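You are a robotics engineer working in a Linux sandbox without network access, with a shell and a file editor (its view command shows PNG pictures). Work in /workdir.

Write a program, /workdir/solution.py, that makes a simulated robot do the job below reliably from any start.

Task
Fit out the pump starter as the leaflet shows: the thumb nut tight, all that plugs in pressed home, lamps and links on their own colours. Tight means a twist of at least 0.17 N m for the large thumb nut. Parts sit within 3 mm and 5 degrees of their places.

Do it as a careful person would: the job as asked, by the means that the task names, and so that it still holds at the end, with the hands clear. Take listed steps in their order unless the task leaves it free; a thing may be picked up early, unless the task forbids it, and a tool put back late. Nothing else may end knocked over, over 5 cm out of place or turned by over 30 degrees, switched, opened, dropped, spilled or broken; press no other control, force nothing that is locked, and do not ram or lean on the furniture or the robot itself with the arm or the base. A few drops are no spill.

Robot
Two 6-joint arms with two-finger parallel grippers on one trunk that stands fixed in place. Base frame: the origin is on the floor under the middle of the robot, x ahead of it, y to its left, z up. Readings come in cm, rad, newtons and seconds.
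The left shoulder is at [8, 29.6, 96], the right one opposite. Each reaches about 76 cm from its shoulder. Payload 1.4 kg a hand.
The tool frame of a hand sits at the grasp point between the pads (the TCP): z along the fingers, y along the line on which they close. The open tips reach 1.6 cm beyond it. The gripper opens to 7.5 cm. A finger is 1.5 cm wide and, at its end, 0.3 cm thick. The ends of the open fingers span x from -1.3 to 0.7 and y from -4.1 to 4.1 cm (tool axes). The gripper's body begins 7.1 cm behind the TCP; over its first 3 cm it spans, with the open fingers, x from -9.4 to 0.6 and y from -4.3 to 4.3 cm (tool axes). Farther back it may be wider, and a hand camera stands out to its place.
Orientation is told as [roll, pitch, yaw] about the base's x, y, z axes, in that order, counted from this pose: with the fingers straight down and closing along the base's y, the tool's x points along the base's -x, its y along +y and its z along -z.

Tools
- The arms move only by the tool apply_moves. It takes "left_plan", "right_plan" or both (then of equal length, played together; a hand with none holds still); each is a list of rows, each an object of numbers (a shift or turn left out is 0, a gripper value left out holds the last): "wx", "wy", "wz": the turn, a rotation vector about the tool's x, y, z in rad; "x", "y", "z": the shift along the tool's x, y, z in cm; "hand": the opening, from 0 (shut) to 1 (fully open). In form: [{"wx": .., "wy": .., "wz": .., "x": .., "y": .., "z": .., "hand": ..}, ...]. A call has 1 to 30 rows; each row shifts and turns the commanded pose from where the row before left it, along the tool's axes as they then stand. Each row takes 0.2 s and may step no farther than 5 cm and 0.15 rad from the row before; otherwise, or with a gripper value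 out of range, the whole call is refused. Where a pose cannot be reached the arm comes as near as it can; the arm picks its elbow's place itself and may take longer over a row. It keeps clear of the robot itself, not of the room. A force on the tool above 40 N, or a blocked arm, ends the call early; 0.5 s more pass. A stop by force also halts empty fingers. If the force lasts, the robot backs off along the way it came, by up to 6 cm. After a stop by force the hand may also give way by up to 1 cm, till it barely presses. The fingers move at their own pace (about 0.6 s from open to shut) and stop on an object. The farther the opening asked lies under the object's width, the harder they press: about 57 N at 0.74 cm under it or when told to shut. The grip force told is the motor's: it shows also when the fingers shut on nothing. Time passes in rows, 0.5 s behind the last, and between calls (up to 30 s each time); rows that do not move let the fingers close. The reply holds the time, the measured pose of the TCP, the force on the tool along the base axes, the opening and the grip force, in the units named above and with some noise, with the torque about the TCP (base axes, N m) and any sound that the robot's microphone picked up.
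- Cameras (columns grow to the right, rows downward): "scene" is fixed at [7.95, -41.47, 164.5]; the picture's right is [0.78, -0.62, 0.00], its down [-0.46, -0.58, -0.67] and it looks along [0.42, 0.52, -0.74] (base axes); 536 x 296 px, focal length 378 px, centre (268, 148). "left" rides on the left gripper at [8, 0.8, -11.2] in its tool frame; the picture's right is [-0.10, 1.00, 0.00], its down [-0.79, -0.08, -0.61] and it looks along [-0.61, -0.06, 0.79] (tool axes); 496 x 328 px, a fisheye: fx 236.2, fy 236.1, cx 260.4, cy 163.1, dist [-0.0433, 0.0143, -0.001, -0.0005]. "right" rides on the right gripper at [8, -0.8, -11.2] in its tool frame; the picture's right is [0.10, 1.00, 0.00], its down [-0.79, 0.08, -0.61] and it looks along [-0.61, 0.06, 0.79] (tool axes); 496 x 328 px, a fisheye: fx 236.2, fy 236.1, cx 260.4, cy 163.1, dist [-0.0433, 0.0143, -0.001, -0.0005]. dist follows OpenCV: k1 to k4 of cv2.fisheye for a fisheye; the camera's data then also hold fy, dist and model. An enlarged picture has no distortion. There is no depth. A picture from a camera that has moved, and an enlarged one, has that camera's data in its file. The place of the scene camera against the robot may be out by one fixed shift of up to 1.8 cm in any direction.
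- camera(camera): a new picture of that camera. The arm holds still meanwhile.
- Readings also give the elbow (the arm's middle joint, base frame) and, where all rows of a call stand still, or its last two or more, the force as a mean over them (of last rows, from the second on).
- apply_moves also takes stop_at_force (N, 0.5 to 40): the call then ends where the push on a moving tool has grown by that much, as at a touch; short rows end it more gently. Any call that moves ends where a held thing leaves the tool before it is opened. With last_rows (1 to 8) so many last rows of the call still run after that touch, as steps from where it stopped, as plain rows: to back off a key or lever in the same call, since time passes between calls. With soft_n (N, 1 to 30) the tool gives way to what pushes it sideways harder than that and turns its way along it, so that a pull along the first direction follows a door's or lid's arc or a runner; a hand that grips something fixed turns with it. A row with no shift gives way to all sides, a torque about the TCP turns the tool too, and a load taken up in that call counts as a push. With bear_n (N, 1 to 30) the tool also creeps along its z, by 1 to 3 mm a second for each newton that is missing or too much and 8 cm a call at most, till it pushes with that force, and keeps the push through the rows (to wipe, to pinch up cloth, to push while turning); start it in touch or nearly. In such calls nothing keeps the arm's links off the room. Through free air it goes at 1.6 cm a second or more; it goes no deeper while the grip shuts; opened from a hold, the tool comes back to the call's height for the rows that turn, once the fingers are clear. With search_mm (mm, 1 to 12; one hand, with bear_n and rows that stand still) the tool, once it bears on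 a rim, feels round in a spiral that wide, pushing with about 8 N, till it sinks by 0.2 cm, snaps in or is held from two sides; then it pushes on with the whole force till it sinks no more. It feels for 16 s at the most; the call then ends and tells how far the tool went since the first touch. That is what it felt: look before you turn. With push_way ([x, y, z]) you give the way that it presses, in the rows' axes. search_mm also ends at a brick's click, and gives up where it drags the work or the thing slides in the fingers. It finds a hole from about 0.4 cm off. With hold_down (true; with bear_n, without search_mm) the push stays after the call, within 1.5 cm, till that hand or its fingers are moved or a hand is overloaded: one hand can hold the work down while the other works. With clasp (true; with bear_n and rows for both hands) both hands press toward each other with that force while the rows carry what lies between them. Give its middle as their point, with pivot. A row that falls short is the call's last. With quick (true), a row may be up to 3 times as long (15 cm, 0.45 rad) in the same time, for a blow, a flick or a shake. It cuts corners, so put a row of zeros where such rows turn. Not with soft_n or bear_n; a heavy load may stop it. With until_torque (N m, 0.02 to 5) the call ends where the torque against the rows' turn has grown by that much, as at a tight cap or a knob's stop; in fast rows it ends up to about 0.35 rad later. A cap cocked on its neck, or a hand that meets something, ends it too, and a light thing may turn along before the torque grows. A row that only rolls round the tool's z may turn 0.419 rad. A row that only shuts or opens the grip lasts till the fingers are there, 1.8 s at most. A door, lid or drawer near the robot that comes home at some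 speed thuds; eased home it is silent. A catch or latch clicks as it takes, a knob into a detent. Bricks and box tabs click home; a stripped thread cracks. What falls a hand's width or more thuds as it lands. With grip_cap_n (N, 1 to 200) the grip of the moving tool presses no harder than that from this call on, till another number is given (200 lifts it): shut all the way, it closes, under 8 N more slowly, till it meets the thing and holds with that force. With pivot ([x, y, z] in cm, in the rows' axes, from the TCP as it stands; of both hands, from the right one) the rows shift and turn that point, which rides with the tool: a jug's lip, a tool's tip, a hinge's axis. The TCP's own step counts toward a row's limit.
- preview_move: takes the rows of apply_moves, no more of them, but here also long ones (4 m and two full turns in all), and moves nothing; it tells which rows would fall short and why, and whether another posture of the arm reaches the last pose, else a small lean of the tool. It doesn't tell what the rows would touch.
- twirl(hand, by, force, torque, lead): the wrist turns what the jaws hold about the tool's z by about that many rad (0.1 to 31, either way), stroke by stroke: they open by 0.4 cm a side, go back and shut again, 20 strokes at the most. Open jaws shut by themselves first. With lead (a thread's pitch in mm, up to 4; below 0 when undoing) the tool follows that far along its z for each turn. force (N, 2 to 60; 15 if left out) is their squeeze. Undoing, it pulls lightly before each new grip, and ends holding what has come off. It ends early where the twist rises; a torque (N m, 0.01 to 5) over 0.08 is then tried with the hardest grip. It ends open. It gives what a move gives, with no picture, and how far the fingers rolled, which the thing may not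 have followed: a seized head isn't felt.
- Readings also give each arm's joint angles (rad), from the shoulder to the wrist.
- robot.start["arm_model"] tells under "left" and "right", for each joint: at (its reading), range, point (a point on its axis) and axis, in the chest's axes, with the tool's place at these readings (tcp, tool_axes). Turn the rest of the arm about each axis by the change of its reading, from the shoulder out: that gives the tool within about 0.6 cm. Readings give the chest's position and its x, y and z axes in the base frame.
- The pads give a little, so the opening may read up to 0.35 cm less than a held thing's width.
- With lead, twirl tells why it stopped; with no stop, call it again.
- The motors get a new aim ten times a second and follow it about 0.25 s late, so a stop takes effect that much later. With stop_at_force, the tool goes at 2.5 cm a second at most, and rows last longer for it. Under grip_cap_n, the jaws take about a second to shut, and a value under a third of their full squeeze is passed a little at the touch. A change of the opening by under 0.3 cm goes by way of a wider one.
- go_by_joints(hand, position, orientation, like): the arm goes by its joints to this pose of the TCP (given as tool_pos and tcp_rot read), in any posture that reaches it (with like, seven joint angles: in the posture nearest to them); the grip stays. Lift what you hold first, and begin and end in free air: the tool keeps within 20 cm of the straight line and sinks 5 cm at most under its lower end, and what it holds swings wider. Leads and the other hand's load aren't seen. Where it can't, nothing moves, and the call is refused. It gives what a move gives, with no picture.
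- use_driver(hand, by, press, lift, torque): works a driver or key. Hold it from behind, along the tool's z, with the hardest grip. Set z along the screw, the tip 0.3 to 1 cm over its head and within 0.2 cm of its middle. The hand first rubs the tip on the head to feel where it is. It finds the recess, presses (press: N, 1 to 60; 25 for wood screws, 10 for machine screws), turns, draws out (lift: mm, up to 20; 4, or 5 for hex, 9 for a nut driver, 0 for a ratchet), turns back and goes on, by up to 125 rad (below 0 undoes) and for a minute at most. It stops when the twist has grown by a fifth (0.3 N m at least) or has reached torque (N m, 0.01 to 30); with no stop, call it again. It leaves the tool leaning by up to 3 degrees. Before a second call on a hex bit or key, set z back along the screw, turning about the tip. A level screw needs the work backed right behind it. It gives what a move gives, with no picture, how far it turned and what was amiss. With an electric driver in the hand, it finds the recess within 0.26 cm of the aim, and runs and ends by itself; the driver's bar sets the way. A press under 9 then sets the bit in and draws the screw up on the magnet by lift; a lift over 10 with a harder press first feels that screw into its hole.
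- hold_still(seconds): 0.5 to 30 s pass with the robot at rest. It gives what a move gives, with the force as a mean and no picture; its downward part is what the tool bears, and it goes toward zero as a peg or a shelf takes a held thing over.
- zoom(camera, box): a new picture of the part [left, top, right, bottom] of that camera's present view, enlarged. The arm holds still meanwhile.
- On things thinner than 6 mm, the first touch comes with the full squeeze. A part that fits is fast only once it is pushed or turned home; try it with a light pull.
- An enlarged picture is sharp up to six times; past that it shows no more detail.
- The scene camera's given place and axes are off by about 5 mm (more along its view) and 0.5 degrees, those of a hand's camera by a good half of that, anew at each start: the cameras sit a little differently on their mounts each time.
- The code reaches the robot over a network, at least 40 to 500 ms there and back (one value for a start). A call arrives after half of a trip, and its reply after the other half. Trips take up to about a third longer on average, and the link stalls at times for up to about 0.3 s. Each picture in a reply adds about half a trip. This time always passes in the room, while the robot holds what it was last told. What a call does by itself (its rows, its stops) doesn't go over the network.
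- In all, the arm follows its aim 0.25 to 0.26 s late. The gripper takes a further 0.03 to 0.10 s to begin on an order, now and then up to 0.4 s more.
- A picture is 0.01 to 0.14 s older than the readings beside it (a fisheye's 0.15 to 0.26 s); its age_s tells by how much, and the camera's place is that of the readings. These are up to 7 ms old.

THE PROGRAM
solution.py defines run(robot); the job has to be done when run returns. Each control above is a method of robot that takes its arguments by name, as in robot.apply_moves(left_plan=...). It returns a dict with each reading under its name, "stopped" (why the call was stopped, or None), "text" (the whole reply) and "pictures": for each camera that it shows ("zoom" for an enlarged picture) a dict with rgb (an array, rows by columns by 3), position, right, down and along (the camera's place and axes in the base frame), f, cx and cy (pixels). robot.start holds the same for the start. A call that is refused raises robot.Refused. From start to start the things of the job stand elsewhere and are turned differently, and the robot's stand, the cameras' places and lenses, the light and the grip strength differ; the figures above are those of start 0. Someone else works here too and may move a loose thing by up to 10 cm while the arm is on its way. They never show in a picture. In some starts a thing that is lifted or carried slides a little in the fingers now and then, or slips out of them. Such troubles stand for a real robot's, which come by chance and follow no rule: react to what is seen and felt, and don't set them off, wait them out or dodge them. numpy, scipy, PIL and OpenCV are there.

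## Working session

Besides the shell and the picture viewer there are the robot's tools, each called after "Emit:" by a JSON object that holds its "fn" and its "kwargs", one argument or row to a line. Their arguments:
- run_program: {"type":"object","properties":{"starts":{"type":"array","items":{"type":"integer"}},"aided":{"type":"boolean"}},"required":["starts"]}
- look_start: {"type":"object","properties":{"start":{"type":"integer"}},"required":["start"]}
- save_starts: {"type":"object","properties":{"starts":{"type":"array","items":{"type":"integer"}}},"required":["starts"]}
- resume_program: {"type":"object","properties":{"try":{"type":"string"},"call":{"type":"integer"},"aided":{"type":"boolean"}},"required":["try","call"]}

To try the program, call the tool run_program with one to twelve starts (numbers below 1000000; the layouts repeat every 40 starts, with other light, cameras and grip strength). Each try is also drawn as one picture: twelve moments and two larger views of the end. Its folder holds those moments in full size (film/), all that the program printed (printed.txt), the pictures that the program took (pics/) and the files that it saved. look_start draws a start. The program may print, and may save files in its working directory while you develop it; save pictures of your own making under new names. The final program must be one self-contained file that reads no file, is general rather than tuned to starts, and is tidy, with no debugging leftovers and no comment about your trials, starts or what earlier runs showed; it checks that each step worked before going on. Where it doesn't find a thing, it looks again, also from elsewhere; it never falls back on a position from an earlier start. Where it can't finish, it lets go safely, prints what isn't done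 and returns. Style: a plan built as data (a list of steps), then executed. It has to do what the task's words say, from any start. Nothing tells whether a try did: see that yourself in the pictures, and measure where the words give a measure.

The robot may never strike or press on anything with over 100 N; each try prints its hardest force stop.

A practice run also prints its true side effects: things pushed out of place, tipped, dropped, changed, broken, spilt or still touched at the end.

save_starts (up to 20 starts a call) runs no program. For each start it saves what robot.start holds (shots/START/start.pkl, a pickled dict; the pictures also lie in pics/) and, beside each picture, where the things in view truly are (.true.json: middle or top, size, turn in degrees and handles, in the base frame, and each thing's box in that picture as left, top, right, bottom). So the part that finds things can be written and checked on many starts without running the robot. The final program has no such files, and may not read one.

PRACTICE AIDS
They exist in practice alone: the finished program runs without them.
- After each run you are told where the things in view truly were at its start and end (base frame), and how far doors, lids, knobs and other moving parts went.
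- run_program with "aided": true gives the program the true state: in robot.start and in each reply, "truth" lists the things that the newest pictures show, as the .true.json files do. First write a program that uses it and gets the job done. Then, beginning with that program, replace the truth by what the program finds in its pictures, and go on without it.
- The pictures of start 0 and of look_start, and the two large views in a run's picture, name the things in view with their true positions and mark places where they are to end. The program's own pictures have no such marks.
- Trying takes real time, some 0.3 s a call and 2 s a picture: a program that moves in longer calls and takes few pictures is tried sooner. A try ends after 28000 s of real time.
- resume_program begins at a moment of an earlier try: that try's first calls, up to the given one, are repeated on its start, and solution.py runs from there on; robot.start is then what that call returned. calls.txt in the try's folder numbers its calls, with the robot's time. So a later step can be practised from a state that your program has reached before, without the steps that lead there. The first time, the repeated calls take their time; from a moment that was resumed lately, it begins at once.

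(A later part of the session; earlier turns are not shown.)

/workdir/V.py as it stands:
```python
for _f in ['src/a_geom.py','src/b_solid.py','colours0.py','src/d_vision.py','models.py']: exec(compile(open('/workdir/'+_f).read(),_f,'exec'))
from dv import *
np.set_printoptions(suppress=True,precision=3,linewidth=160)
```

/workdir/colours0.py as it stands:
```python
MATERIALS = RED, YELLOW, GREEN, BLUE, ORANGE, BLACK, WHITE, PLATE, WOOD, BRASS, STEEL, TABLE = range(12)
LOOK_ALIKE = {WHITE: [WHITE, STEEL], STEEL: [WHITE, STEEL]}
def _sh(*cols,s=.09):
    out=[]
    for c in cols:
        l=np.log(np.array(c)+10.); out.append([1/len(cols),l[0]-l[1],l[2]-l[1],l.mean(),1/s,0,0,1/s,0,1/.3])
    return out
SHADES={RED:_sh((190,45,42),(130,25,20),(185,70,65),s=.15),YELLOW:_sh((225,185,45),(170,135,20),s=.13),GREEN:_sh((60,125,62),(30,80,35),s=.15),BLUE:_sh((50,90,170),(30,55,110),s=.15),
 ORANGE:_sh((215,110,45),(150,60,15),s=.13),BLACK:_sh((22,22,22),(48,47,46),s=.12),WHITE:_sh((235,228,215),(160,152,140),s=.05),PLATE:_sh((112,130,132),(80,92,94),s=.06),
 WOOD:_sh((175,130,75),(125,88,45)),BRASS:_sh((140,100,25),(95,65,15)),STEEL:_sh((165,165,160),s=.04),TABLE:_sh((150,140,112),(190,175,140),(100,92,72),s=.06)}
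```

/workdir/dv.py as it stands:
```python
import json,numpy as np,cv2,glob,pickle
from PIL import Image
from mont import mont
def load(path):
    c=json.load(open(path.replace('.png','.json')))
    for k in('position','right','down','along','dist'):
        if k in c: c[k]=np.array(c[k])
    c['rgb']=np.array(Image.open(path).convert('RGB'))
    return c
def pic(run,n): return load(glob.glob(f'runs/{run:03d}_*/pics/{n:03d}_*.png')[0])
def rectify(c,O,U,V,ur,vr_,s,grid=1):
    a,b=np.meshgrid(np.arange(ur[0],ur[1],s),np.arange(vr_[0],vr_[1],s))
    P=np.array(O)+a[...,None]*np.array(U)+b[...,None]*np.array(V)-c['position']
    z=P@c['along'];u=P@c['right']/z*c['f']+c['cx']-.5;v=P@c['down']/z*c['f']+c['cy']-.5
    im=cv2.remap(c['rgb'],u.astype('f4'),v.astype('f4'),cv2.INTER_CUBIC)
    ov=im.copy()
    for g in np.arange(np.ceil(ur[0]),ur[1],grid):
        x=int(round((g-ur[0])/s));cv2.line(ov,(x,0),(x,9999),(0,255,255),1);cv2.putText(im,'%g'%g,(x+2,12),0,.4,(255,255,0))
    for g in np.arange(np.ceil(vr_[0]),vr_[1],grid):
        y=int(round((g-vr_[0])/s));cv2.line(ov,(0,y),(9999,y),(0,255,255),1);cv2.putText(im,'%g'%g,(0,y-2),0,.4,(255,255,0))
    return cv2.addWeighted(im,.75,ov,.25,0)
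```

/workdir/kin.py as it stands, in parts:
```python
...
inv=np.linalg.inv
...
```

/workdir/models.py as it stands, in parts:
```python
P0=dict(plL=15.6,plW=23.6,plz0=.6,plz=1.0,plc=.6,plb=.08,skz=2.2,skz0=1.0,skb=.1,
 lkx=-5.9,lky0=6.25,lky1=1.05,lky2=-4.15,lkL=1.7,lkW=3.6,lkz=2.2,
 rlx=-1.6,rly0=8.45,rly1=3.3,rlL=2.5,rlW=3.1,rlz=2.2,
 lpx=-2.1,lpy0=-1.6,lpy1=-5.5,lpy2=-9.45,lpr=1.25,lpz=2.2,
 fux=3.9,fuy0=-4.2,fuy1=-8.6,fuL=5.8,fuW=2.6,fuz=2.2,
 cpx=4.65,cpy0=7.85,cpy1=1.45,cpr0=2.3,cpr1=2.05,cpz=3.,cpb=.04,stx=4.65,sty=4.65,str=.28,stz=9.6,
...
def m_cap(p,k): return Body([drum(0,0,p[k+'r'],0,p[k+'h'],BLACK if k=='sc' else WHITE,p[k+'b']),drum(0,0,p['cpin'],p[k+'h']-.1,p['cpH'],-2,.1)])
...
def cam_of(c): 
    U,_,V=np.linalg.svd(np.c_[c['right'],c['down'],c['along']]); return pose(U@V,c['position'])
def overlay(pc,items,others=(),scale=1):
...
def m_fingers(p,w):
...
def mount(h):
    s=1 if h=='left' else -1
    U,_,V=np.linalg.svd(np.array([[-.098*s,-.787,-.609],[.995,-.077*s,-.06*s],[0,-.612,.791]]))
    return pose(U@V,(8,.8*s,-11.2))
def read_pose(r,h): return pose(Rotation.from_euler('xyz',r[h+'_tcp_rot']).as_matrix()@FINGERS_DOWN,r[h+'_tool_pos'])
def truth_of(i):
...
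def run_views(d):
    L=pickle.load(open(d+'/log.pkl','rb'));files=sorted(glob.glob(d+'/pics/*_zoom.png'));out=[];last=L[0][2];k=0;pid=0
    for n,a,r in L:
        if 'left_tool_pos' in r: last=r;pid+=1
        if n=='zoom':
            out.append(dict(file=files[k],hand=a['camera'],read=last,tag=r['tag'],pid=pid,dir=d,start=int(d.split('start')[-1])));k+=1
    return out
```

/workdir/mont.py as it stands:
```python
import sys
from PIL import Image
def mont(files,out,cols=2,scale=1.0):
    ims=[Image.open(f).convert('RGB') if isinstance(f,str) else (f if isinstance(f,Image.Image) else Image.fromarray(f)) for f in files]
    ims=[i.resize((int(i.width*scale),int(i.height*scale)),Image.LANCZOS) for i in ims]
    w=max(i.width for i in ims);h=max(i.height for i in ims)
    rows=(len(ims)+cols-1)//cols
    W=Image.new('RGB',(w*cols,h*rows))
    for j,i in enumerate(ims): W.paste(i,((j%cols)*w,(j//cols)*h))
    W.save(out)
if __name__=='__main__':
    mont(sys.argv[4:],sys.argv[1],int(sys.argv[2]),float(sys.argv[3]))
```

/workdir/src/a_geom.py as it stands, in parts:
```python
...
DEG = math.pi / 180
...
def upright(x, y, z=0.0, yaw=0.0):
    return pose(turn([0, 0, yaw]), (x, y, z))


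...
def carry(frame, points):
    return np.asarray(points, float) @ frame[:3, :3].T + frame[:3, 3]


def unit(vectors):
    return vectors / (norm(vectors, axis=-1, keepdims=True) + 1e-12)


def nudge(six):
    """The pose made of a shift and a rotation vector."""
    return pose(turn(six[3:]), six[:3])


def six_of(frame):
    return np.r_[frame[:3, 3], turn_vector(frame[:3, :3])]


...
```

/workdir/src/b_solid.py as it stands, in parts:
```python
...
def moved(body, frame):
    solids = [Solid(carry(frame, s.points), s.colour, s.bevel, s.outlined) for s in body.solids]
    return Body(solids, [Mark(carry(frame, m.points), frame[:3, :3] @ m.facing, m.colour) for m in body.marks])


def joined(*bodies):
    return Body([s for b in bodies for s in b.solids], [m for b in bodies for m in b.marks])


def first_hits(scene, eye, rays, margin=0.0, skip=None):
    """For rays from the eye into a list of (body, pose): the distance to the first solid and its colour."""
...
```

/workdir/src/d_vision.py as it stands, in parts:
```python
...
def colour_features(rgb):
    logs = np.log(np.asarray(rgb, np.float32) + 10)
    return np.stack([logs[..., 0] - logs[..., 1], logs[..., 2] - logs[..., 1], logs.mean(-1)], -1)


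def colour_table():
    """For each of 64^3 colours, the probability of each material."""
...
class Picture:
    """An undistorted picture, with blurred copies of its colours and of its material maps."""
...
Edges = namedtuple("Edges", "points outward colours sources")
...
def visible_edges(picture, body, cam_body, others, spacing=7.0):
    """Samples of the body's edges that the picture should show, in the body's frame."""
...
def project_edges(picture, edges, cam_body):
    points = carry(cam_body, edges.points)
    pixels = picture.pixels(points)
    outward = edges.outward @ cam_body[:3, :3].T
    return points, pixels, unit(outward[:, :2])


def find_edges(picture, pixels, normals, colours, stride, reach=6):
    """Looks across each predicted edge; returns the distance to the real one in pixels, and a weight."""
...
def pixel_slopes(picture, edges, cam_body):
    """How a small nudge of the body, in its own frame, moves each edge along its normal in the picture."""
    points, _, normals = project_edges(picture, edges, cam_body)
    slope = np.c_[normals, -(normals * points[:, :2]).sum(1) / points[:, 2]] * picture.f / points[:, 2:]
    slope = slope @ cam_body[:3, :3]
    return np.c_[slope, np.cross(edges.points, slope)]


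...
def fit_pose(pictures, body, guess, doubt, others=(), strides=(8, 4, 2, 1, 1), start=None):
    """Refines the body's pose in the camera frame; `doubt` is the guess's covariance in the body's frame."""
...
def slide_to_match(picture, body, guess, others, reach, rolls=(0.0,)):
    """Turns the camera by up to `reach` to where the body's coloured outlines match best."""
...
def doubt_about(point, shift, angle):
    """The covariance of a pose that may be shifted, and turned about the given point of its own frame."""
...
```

View /workdir/v/a.png

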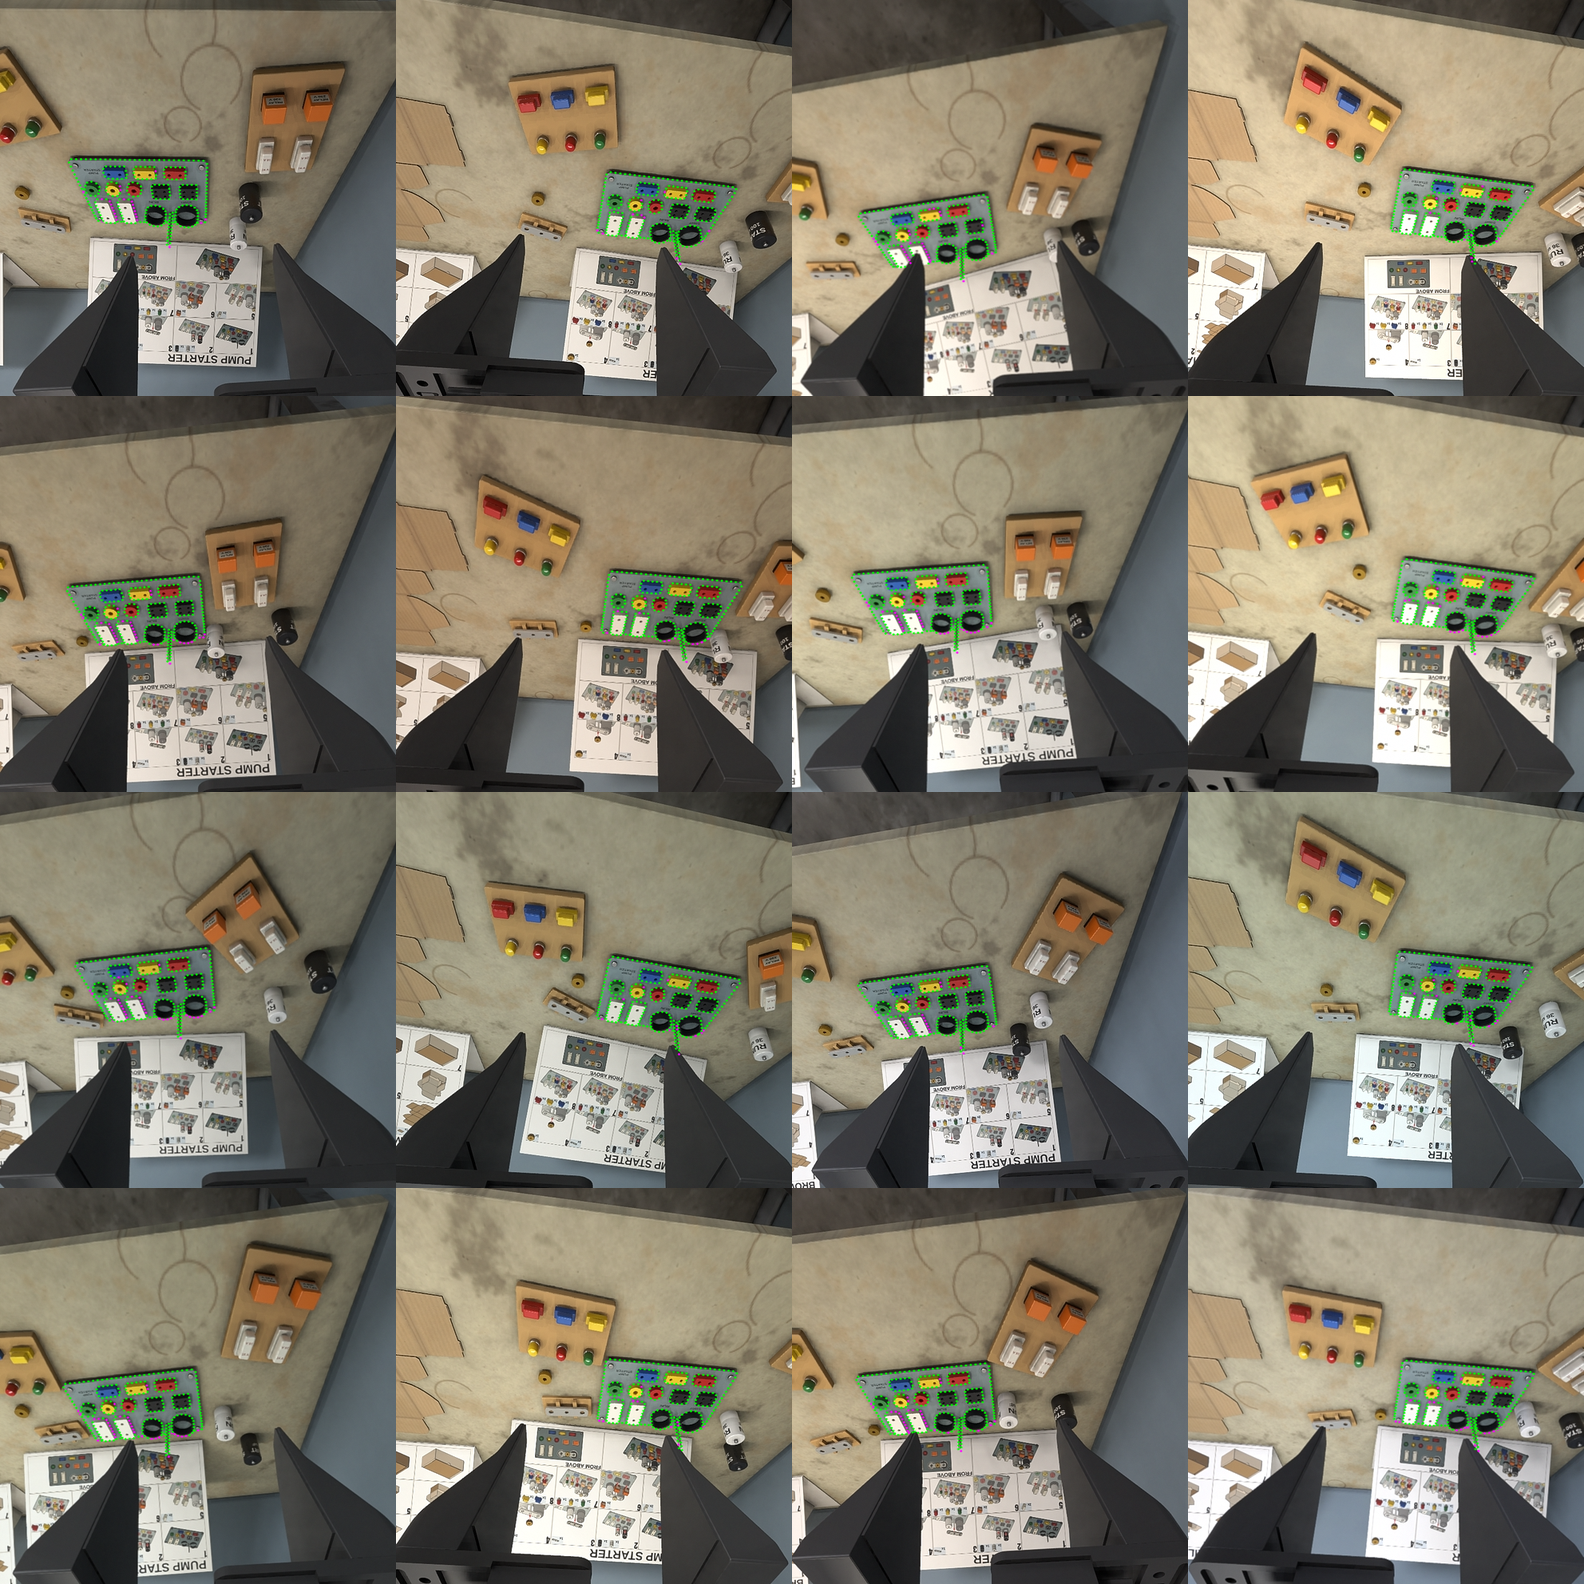

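```bash
cd /workdir
cat > bundle.py <<'E'
from V import *
import sys,os
BUILD={'board':m_board,'fuseblock':m_fuseblock,'lampblock':m_lampblock,'start':lambda p:m_cap(p,'sc'),'run':lambda p:m_cap(p,'rc'),'rest':m_rest,'nut':m_nut}
def pieces(b): return list(b.solids)+list(b.marks)
def derivs(build,p,free):
    b0=pieces(build(p));D={}
    for j,k in enumerate(free):
        q=dict(p);q[k]+=1e-3
        for i,(a,b) in enumerate(zip(b0,pieces(build(q)))):
            if a.points.shape!=b.points.shape: continue
            dp=(b.points-a.points)*1e3;db=(getattr(b,'bevel',0)-getattr(a,'bevel',0))*1e3
            if np.abs(dp).max()>1e-6 or abs(db)>1e-6: D.setdefault(i,[]).append((j,dp,db))
    return D
def dim_slopes(e,sl,D,n):
    J=np.zeros((len(sl),n));src=e.sources
    for i in np.unique(src[:,0]).astype(int):
        m=src[:,0]==i;a=src[m,1].astype(int);b=src[m,2].astype(int);t=src[m,3:4]
        for j,dp,db in D.get(i,[]): J[m,j]=((dp[a]*(1-t)+dp[b]*t+db*e.outward[m])*sl[m,:3]).sum(1)
    return J
if __name__=='__main__':
    p=dict(P0)
    if os.path.exists('dims.json'): p.update(json.load(open('dims.json')))
    groups={}
    for d in ['runs/005_start0']+sorted(glob.glob('runs/006*')):
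        for v in run_views(d):
            if v['tag'] and v['tag'][0]=='fingers': continue
            if d.endswith('t0') and int(v['file'][-12:-9])>80: continue
            groups.setdefault((d,v['pid']),[]).append(v)
    views=list(groups.values())
    if os.path.exists('bundle.pkl'): W,C=pickle.load(open('bundle.pkl','rb'))
    else:
        W={(s,k):T for s in {v[0]['start'] for v in views} for k,T in truth_of(s).items()};W['board']=upright(61.2,8.1,74);C={}
    W0={(s,k):T for s in {v[0]['start'] for v in views} for k,T in truth_of(s).items()}
    key=lambda s,k:'board' if k=='board' else (s,k)
    fixed={'tz','fbL','fbW','lbL','lbW','spL','spW','sph','rbz','reW','reL','fcL','fcW','liW','scr','rcr','ntH','cpH','lar','liz','fcz'}
    free=[k for k in p if k not in fixed and not k.startswith('g')];n=len(free)
    wk=list(W);wi={k:n+3*i for i,k in enumerate(wk)};N0=n+3*len(wk)
    for it,stride in enumerate(eval(sys.argv[1])):
        bodies={k:b(p) for k,b in BUILD.items()};D={k:derivs(b,p,free) for k,b in BUILD.items()};F=m_fingers(p,7.5)
        H=np.zeros((N0,N0));g=np.zeros(N0);back=[];tot=[]
        for v in views:
            s=v[0]['start'];cs=[load(x['file']) for x in v];pcs=[Picture(c) for c in cs];vid=v[0]['file']
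            fing=(F,inv(mount(v[0]['hand'])))
            if vid not in C:
                world=joined(*[moved(b,inv(W['board'])@W[key(s,k)]) for k,b in bodies.items()]);g0=inv(cam_of(cs[0]))@W['board']
                st=slide_to_match(pcs[0],world,g0,[fing],10*DEG,np.array([-6,-3,0,3,6])*DEG)
                f=fit_pose(pcs[:1],world,g0,doubt_about([0,0,0],3,.1),[fing],strides=(6,4,4,2,2,1),start=st)
                C[vid]=W['board']@inv(f.pose)
                if f.quality<.5: print('poor',vid,f.quality,f.count)
            Js=[];rs=[];ws=[]
            for pc in pcs:
                for k,b in bodies.items():
                    T=inv(C[vid])@W[key(s,k)]
                    oth=[(b2,inv(C[vid])@W[key(s,k2)]) for k2,b2 in bodies.items() if k2!=k]+[fing]
                    e=visible_edges(pc,b,T,oth)
                    if len(e.points)<5: continue
                    pts,px,nr=project_edges(pc,e,T);d,w=find_edges(pc,px,nr,e.colours,stride);sl=pixel_slopes(pc,e,T)
                    J=np.zeros((len(d),N0+6));J[:,:n]=dim_slopes(e,sl,D[k],n);o=wi[key(s,k)];J[:,o:o+3]=sl[:,[0,1,5]]
                    sc=sl[:,:3]@T[:3,:3].T;J[:,N0:]=-np.c_[sc,np.cross(pts,sc)]
                    Js.append(J);rs.append(d);ws.append(w/(1+(d/(1.5*stride))**2)**2)
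            if not Js: continue
            J=np.concatenate(Js);r=np.concatenate(rs);w=np.concatenate(ws);q=np.mean(np.abs(r)<1.5*stride);tot.append(np.median(np.abs(r)))
            if q<.45: print('skip',vid,q);continue
            A=J.T@(J*w[:,None]);b_=J.T@(w*r);Ci=inv(A[N0:,N0:]+np.diag([1,1,1,400,400,400]))
            H+=A[:N0,:N0]-A[:N0,N0:]@Ci@A[N0:,:N0];g+=b_[:N0]-A[:N0,N0:]@Ci@b_[N0:];back.append((vid,Ci,A[N0:,:N0],b_[N0:]))
        H[:n,:n]+=np.eye(n)*30
        for k in W0:
            o=wi[k];e=six_of(inv(W[k])@W0[k])[[0,1,5]];pw=np.array([1/.03**2,1/.03**2,1/.005**2])*10;H[o:o+3,o:o+3]+=np.diag(pw);g[o:o+3]+=pw*e
        x=np.linalg.solve(H+1e-6*np.eye(N0),g)
        for j,k in enumerate(free):
            p[k]+=float(np.clip(x[j],-.15,.15))
            if k.endswith(('b','b2')): p[k]=max(p[k],.01)
        p['tc']=max(p['tc'],p['tb']+.02);p['rsc']=max(p['rsc'],p['rsb']+.02)
        for k in wk: o=wi[k];W[k]=W[k]@upright(x[o],x[o+1],0,x[o+2])
        for vid,Ci,A,b_ in back: C[vid]=C[vid]@nudge(Ci@(b_-A@x))
        print(it,stride,np.mean(tot),np.abs(x[:n]).max(),free[np.abs(x[:n]).argmax()],six_of(W['board']),flush=True)
        json.dump(p,open('dims.json','w'));pickle.dump((W,C),open('bundle.pkl','wb'))
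    print(' '.join('%s=%.3f'%(k,p[k]) for k in free))
E
time python3 bundle.py "[3,3,2,2,2,1,1,1,1,1]"
```

```text
0 3 1.5676008374596546 0.3528261087645825 ntb [60.588  8.046 74.     0.     0.     0.001]
1 3 0.7546218250479017 0.21581518776814743 fcL2 [60.457  8.024 74.     0.     0.     0.   ]
2 2 0.6607387590089014 0.06786085498292338 scb [60.439  8.023 74.     0.     0.     0.   ]
3 2 0.6232965097777428 0.0722489099229217 rbL [60.434  8.023 74.     0.     0.     0.   ]
4 2 0.6153955547109483 0.06394037585222843 scb [60.433  8.024 74.     0.     0.     0.   ]
skip runs/005_start0/pics/074_zoom.png 0.34901960784313724
5 1 0.7280959921846506 0.15668889075314282 fcb [60.437  8.014 74.     0.     0.     0.001]
6 1 0.3322157880646132 0.14428804399455836 fcb [60.452  8.01  74.     0.     0.     0.001]
7 1 0.2656865884209909 0.0524109896921531 fcb [60.459  8.011 74.     0.     0.     0.001]
8 1 0.254075380958735 0.05631527430686039 rsb [60.463  8.012 74.     0.     0.     0.001]
9 1 0.2483931528552184 0.04658371398001123 rsb [60.466  8.012 74.     0.     0.     0.001]
plL=15.597 plW=23.579 plz0=0.611 plz=1.187 plc=0.701 plb=0.141 skz=2.200 skz0=1.157 skb=0.126 lkx=-5.902 lky0=6.200 lky1=1.011 lky2=-4.185 lkL=1.667 lkW=3.555 lkz=2.461 rlx=-1.601 rly0=8.393 rly1=3.204 rlL=2.549 rlW=3.152 rlz=2.441 lpx=-2.192 lpy0=-1.587 lpy1=-5.491 lpy2=-9.387 lpr=1.230 lpz=2.439 fux=3.790 fuy0=-4.196 fuy1=-8.595 fuL=5.726 fuW=2.576 fuz=2.462 cpx=4.607 cpy0=7.799 cpy1=1.404 cpr0=2.272 cpr1=2.025 cpz=2.996 cpb=0.119 stx=4.597 sty=4.599 str=0.288 stz=9.632 tb=0.110 tc=0.268 fbfx=3.617 fbrx=-4.203 fby=2.806 lblx=3.003 lbkx=-3.004 lblp=4.405 lbkp=4.608 reh=0.700 reb=0.080 reL2=2.163 reW2=2.733 reH=3.519 reb2=0.252 lbw=1.111 lbz0=1.183 lbz1=2.807 fch=1.215 fcb=0.213 fcL2=3.813 fcW2=1.607 fcH=3.007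 fcb2=0.313 liL=1.181 lih=1.202 lib=0.141 liL2=1.141 liW2=2.169 liH=2.414 lib2=0.183 lah=0.796 lab=0.046 lar2=0.769 laH=2.575 lah2=2.004 lar3=0.427 lar4=0.665 lah4=2.429 sch=6.518 scb=0.115 rch=6.612 rcb=0.195 cpin=0.340 spc=0.638 spb=0.065 sphy=3.214 sphr=0.496 sphr0=0.380 rsL=4.826 rsW=9.972 rsh=0.677 rsb=0.010 rsc=0.170 rby=1.695 rbW=0.819 rbL=4.581 rbb=0.081 ntr=1.190 ntz=0.371 ntr0=0.849 nthr=0.316 ntb=0.078
real	2m14.631s
user	3m34.713s
sys	0m0.742s
```

```bash
cd /workdir; cat > t7.py <<'E'
from bundle import *
p=dict(P0);p.update(json.load(open('dims.json')));W,C=pickle.load(open('bundle.pkl','rb'))
bodies={k:b(p) for k,b in BUILD.items()};ims=[]
vs=run_views('runs/005_start0');first={}
for v in vs: first.setdefault(v['pid'],v['file'])
for v in vs:
    if int(v['file'][-12:-9]) not in eval(sys.argv[1]): continue
    pc=Picture(load(v['file']));T=inv(C[first[v['pid']]])
    world=joined(*[moved(b,W['board' if k=='board' else (0,k)]) for k,b in bodies.items()])
    ims.append(overlay(pc,[(world,T)],[(m_fingers(p,7.5),inv(mount(v['hand'])))]))
mont(ims,'v/a.png',3)
E
python3 t7.py "[19,31,36,42,59,66,69,75,79]"
```

```text
(no output)
```

View /workdir/v/a.png

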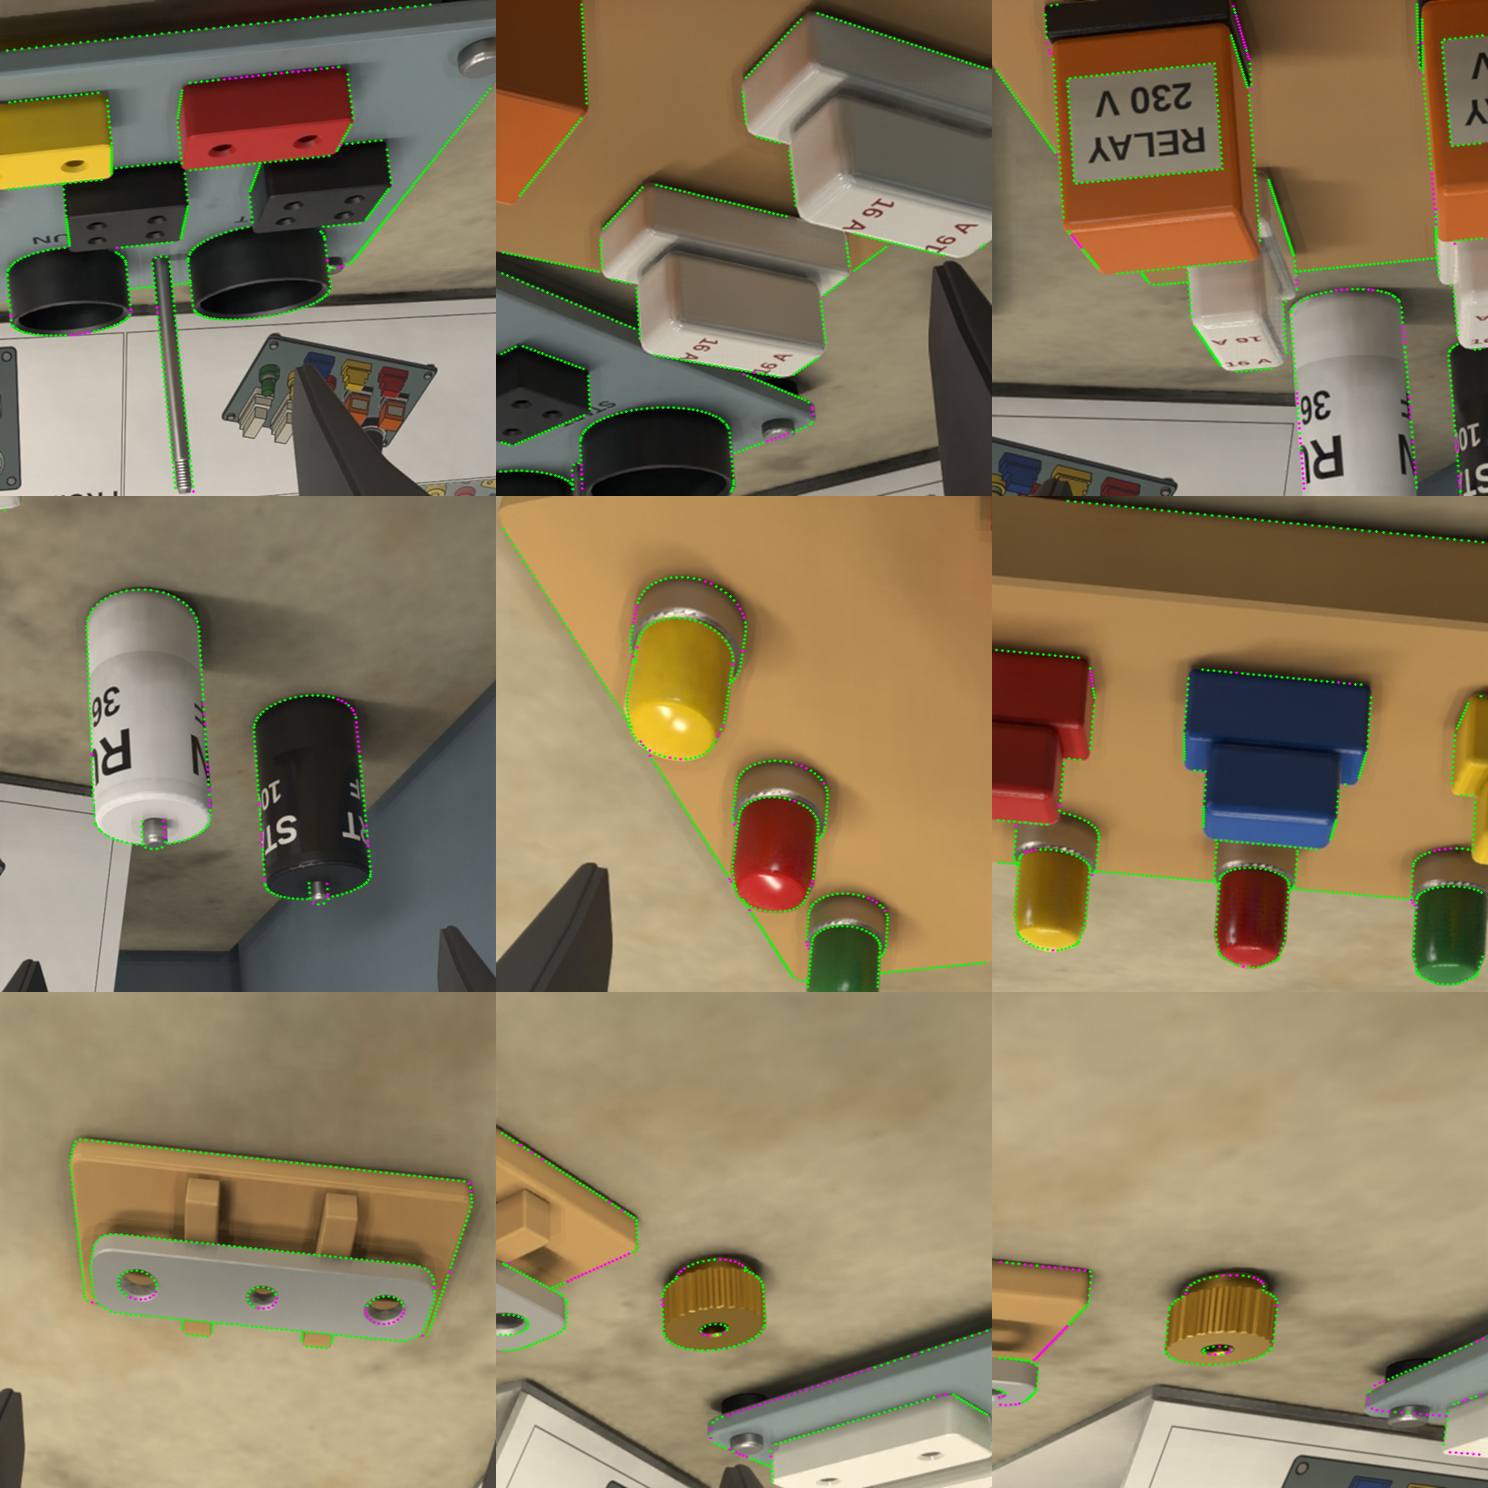

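```bash
cd /workdir; cat > colfit.py <<'E'
from bundle import *
p=dict(P0);p.update(json.load(open('dims.json')));W,C=pickle.load(open('bundle.pkl','rb'))
bodies={k:b(p) for k,b in BUILD.items()}
X=[];Y=[];G={}
for d in sorted(glob.glob('runs/006*')):
  for v in run_views(d):
    if v['file'] not in C: continue
    c=load(v['file']);pc=Picture(c);T=inv(C[v['file']]);s=v['start']
    u=np.stack(np.meshgrid(np.arange(2,496,4),np.arange(2,496,4)),-1).reshape(-1,2)
    rays=unit(np.c_[(u-pc.centre)/pc.f,np.ones(len(u))])
    sc=[(b,T@W['board' if k=='board' else (s,k)]) for k,b in bodies.items()]+[(m_fingers(p,7.5),inv(mount(v['hand'])))]
    dep,lab=first_hits(sc,np.zeros(3),rays)
    fing=first_hits(sc[-1:],np.zeros(3),rays,.5)[0]<1e3
    wr=rays@C[v['file']][:3,:3].T;o=C[v['file']][:3,3];P=o+wr*((74-o[2])/wr[:,2])[:,None]
    lab[(lab==-1)&(wr[:,2]<0)&(P[:,0]>37)&(P[:,0]<71)&(P[:,1]>-22)&(P[:,1]<42)]=TABLE
    lab[fing]=-1
    L=lab.reshape(124,124).astype(np.float32);k=np.ones((3,3));ok=((cv2.erode(L,k)==L)&(cv2.dilate(L,k)==L)).ravel()&(lab>=0)
    col=pc.smooth[u[:,1],u[:,0]]
    if v['tag'][0]=='survey':
        G[s,v['hand']]=np.median(col[lab==TABLE],0);print(s,v['hand'],G[s,v['hand']].round(),np.median(col[ok&(lab==PLATE)],0).round() )
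    X.append(np.minimum(col[ok]*np.array([160,148,120])/G[s,v['hand']],255));Y.append(lab[ok])
X=np.concatenate(X);Y=np.concatenate(Y);F=colour_features(X).astype(float);rng=np.random.default_rng(0)
names='RED YELLOW GREEN BLUE ORANGE BLACK WHITE PLATE WOOD BRASS STEEL TABLE'.split();out='SHADES = {\n'
for m,nm in enumerate(names):
    f=F[Y==m];f=f[rng.permutation(len(f))[:8000]]
    if m==ORANGE: f=f[f[:,0]>.35]
    if m==BLACK: f=f[f[:,2]<4.5]
    if m in(WHITE,PLATE): f=f[f[:,2]>3.9]
    K=2;o=np.argsort(f[:,2]);r=np.zeros((len(f),K));r[o,np.arange(len(f))*K//len(f)]=1;u=np.ones_like(r)
    for it in range(30):
        comps=[];ll=[];U=[]
        for k in range(K):
            w=r[:,k]*u[:,k];mu=w@f/w.sum();S=((f-mu).T*w)@(f-mu)/r[:,k].sum()+np.diag([.025,.03,.12])**2
            Wm=np.linalg.cholesky(inv(S)[::-1,::-1])[::-1,::-1]
            dd=(((f-mu)@Wm)**2).sum(1);ll.append(r[:,k].mean()*np.prod(np.diag(Wm))*(1+dd/8)**-5.5);U.append(11/(8+dd));comps.append((r[:,k].mean(),mu,Wm))
        r=np.array(ll).T;r/=r.sum(1,keepdims=True);u=np.array(U).T
    rows=['(%.1f, %s, %s)'%(max(w,.1),', '.join('%.2f'%x for x in mu),', '.join('%.1f'%x for x in Wm[np.triu_indices(3)])) for w,mu,Wm in comps]
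    out+='    %s: [%s],\n'%(nm,(',\n'+' '*(len(nm)+7)).join(rows))
out+='}\n'
src='''# ---------------------------------------------------------------- materials

MATERIALS = RED, YELLOW, GREEN, BLUE, ORANGE, BLACK, WHITE, PLATE, WOOD, BRASS, STEEL, TABLE = range(12)
SHINY = -2
LOOK_ALIKE = {WHITE: [WHITE, STEEL], STEEL: [WHITE, STEEL]}
TABLE_RGB = np.array([160.0, 148.0, 120.0])
# Each material's shades once the table is balanced to TABLE_RGB: a share, the mean of colour_features
# and the upper triangle of a whitening matrix.
'''+out.replace('-0.0,','0.0,').replace('-0.0)','0.0)')+'\n\n'
open('src/a_mat.py','w').write(src);exec(src)
t=colour_table();lv=(X/4).astype(int);P=t[lv[:,0]*4096+lv[:,1]*64+lv[:,2]]
for m,nm in enumerate(names): print(nm.ljust(7),(Y==m).sum(),P[Y==m].mean(0).round(2))
E
python3 colfit.py
cat > fingfit.py <<'E'
from bundle import *
p=dict(P0);p.update(json.load(open('dims.json')))
views={}
for d in sorted(glob.glob('runs/006*')):
  st=pickle.load(open(d+'/log.pkl','rb'))[0][2]
  for v in run_views(d):
    if v['tag'][0] in('fingers','tray','survey'): v['M']=inv(read_pose(st,v['hand']))@cam_of(st['pictures'][v['hand']]);views.setdefault((v['start'],v['hand']),[]).append(v)
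free=['gz','gxf','gxb','gt','gzk','gtk','gtb','gxfb','gsl','gb','gy'];n=len(free)
C={k:mount(k[1]) for k in views};PC={v['file']:Picture(load(v['file'])) for vs in views.values() for v in vs}
for it,stride in enumerate([6,4,4,3,2,2,1,1,1,1]):
    H=np.eye(n)*30.;g=np.zeros(n);back=[];tot=[]
    D=derivs(lambda p:m_fingers(p,3),p,free)
    for k,vs in views.items():
        Js=[];rs=[];ws=[]
        for v in vs:
            pc=PC[v['file']];b=m_fingers(p,v['read'][k[1]+'_width']);T=inv(C[k]);e=visible_edges(pc,b,T,[])
            e=Edges(*(f[e.points[:,2]>-3.5] for f in e))
            pts,px,nr=project_edges(pc,e,T);d,w=find_edges(pc,px,nr,e.colours,stride);sl=pixel_slopes(pc,e,T)
            sc=sl[:,:3]@T[:3,:3].T
            Js.append(np.c_[dim_slopes(e,sl,D,n),-sc,-np.cross(pts,sc)]);rs.append(d);ws.append(w/(1+(d/(1.5*stride))**2)**2)
        J=np.concatenate(Js);r=np.concatenate(rs);w=np.concatenate(ws);tot.append(np.median(np.abs(r)))
        A=J.T@(J*w[:,None]);b_=J.T@(w*r);pw=np.array([1/.1**2]*3+[1/.004**2]*3)*5;A[n:,n:]+=np.diag(pw);b_[n:]+=pw*six_of(inv(C[k])@mount(k[1]));Ci=inv(A[n:,n:])
        H+=A[:n,:n]-A[:n,n:]@Ci@A[n:,:n];g+=b_[:n]-A[:n,n:]@Ci@b_[n:];back.append((k,Ci,A[n:,:n],b_[n:]))
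    x=np.linalg.solve(H,g)
    for j,k in enumerate(free): p[k]+=float(np.clip(x[j],-.3,.3))
    p['gb']=np.clip(p['gb'],.02,.12)
    for k,Ci,A,b_ in back: C[k]=C[k]@nudge(Ci@(b_-A@x))
print(np.mean(tot),' '.join('%s=%.3f'%(k,p[k]) for k in free))
for k in list(views)[:8]:
    tcp=lambda M:carry(inv(M),[0,0,1])-carry(inv(mount(k[1])),[0,0,1])
    print(k,'fit',tcp(C[k]).round(2),'given',tcp(views[k][0]['M']).round(2))
json.dump(p,open('dims.json','w'))
mont([overlay(PC[v['file']],[(m_fingers(p,v['read'][k[1]+'_width']),inv(C[k]))]) for k in [(1,'left'),(2,'right')] for v in views[k][1:3]],'v/a.png',4,.8)
E
sed -i "s#'colours0.py'#'src/a_mat.py'#" V.py; python3 fingfit.py
```

```text
1 left [142. 131. 109.] [111. 120. 122.]
1 right [150. 137. 111.] [112. 120. 118.]
10 left [168. 153. 124.] [131. 139. 137.]
10 right [191. 173. 139.] [147. 154. 148.]
14 left [141. 128. 104.] [109. 115. 113.]
14 right [153. 135. 107.] [110. 114. 109.]
18 left [167. 157. 129.] [132. 145. 143.]
18 right [192. 179. 144.] [140. 153. 147.]
2 left [132. 127. 106.] [104. 117. 119.]
2 right [142. 138. 115.] [104. 118. 119.]
23 left [140. 133. 113.] [106. 119. 122.]
23 right [146. 146. 123.] [107. 127. 130.]
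3 left [146. 140. 114.] [115. 129. 126.]
3 right [165. 154. 125.] [125. 136. 133.]
7 left [155. 142. 115.] [120. 129. 126.]
7 right [172. 163. 140.] [125. 139. 143.]
RED     19233 [1. 0. 0. 0. 0. 0. 0. 0. 0. 0. 0. 0.]
YELLOW  17257 [0.   0.68 0.   0.   0.   0.   0.   0.   0.01 0.31 0.   0.  ]
GREEN   7592 [0.   0.   0.99 0.   0.   0.   0.   0.   0.   0.   0.   0.  ]
BLUE    12643 [0. 0. 0. 1. 0. 0. 0. 0. 0. 0. 0. 0.]
ORANGE  5311 [0.   0.   0.   0.   0.74 0.02 0.04 0.   0.07 0.01 0.01 0.11]
BLACK   50230 [0.   0.   0.   0.   0.   0.88 0.02 0.06 0.   0.   0.03 0.01]
WHITE   42687 [0.   0.   0.   0.   0.   0.01 0.52 0.01 0.   0.   0.37 0.09]
PLATE   125232 [0.   0.   0.   0.   0.   0.05 0.05 0.64 0.   0.   0.26 0.01]
WOOD    44170 [0.   0.   0.   0.   0.   0.01 0.   0.   0.97 0.   0.   0.02]
BRASS   1375 [0.   0.02 0.   0.   0.07 0.   0.   0.   0.38 0.53 0.   0.  ]
STEEL   1687 [0.   0.   0.   0.   0.   0.03 0.43 0.01 0.   0.   0.43 0.11]
TABLE   377012 [0.   0.   0.   0.   0.   0.03 0.07 0.   0.   0.   0.   0.89]
1.65708694816567 gz=1.649 gxf=0.280 gxb=-1.093 gt=0.271 gzk=0.087 gtk=0.250 gtb=1.834 gxfb=0.992 gsl=0.670 gb=0.020 gy=0.105
(1, 'left') fit [0.25 0.22 0.03] given [-0.08  0.13 -0.15]
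(1, 'right') fit [-0.11 -0.22  0.23] given [ 0.    0.08 -0.06]
(10, 'left') fit [-0.08  0.1   0.18] given [ 0.09  0.13 -0.12]
(10, 'right') fit [ 0.41  0.19 -0.3 ] given [-0.04  0.06  0.06]
(14, 'left') fit [-0.24  0.08 -0.18] given [ 0.08  0.07 -0.15]
(14, 'right') fit [-0.13  0.12  0.06] given [-0.    0.06  0.06]
(18, 'left') fit [ 0.11 -0.18  0.13] given [-0.03  0.09 -0.11]
(18, 'right') fit [-0.07 -0.13  0.11] given [ 0.05 -0.04 -0.05]
```

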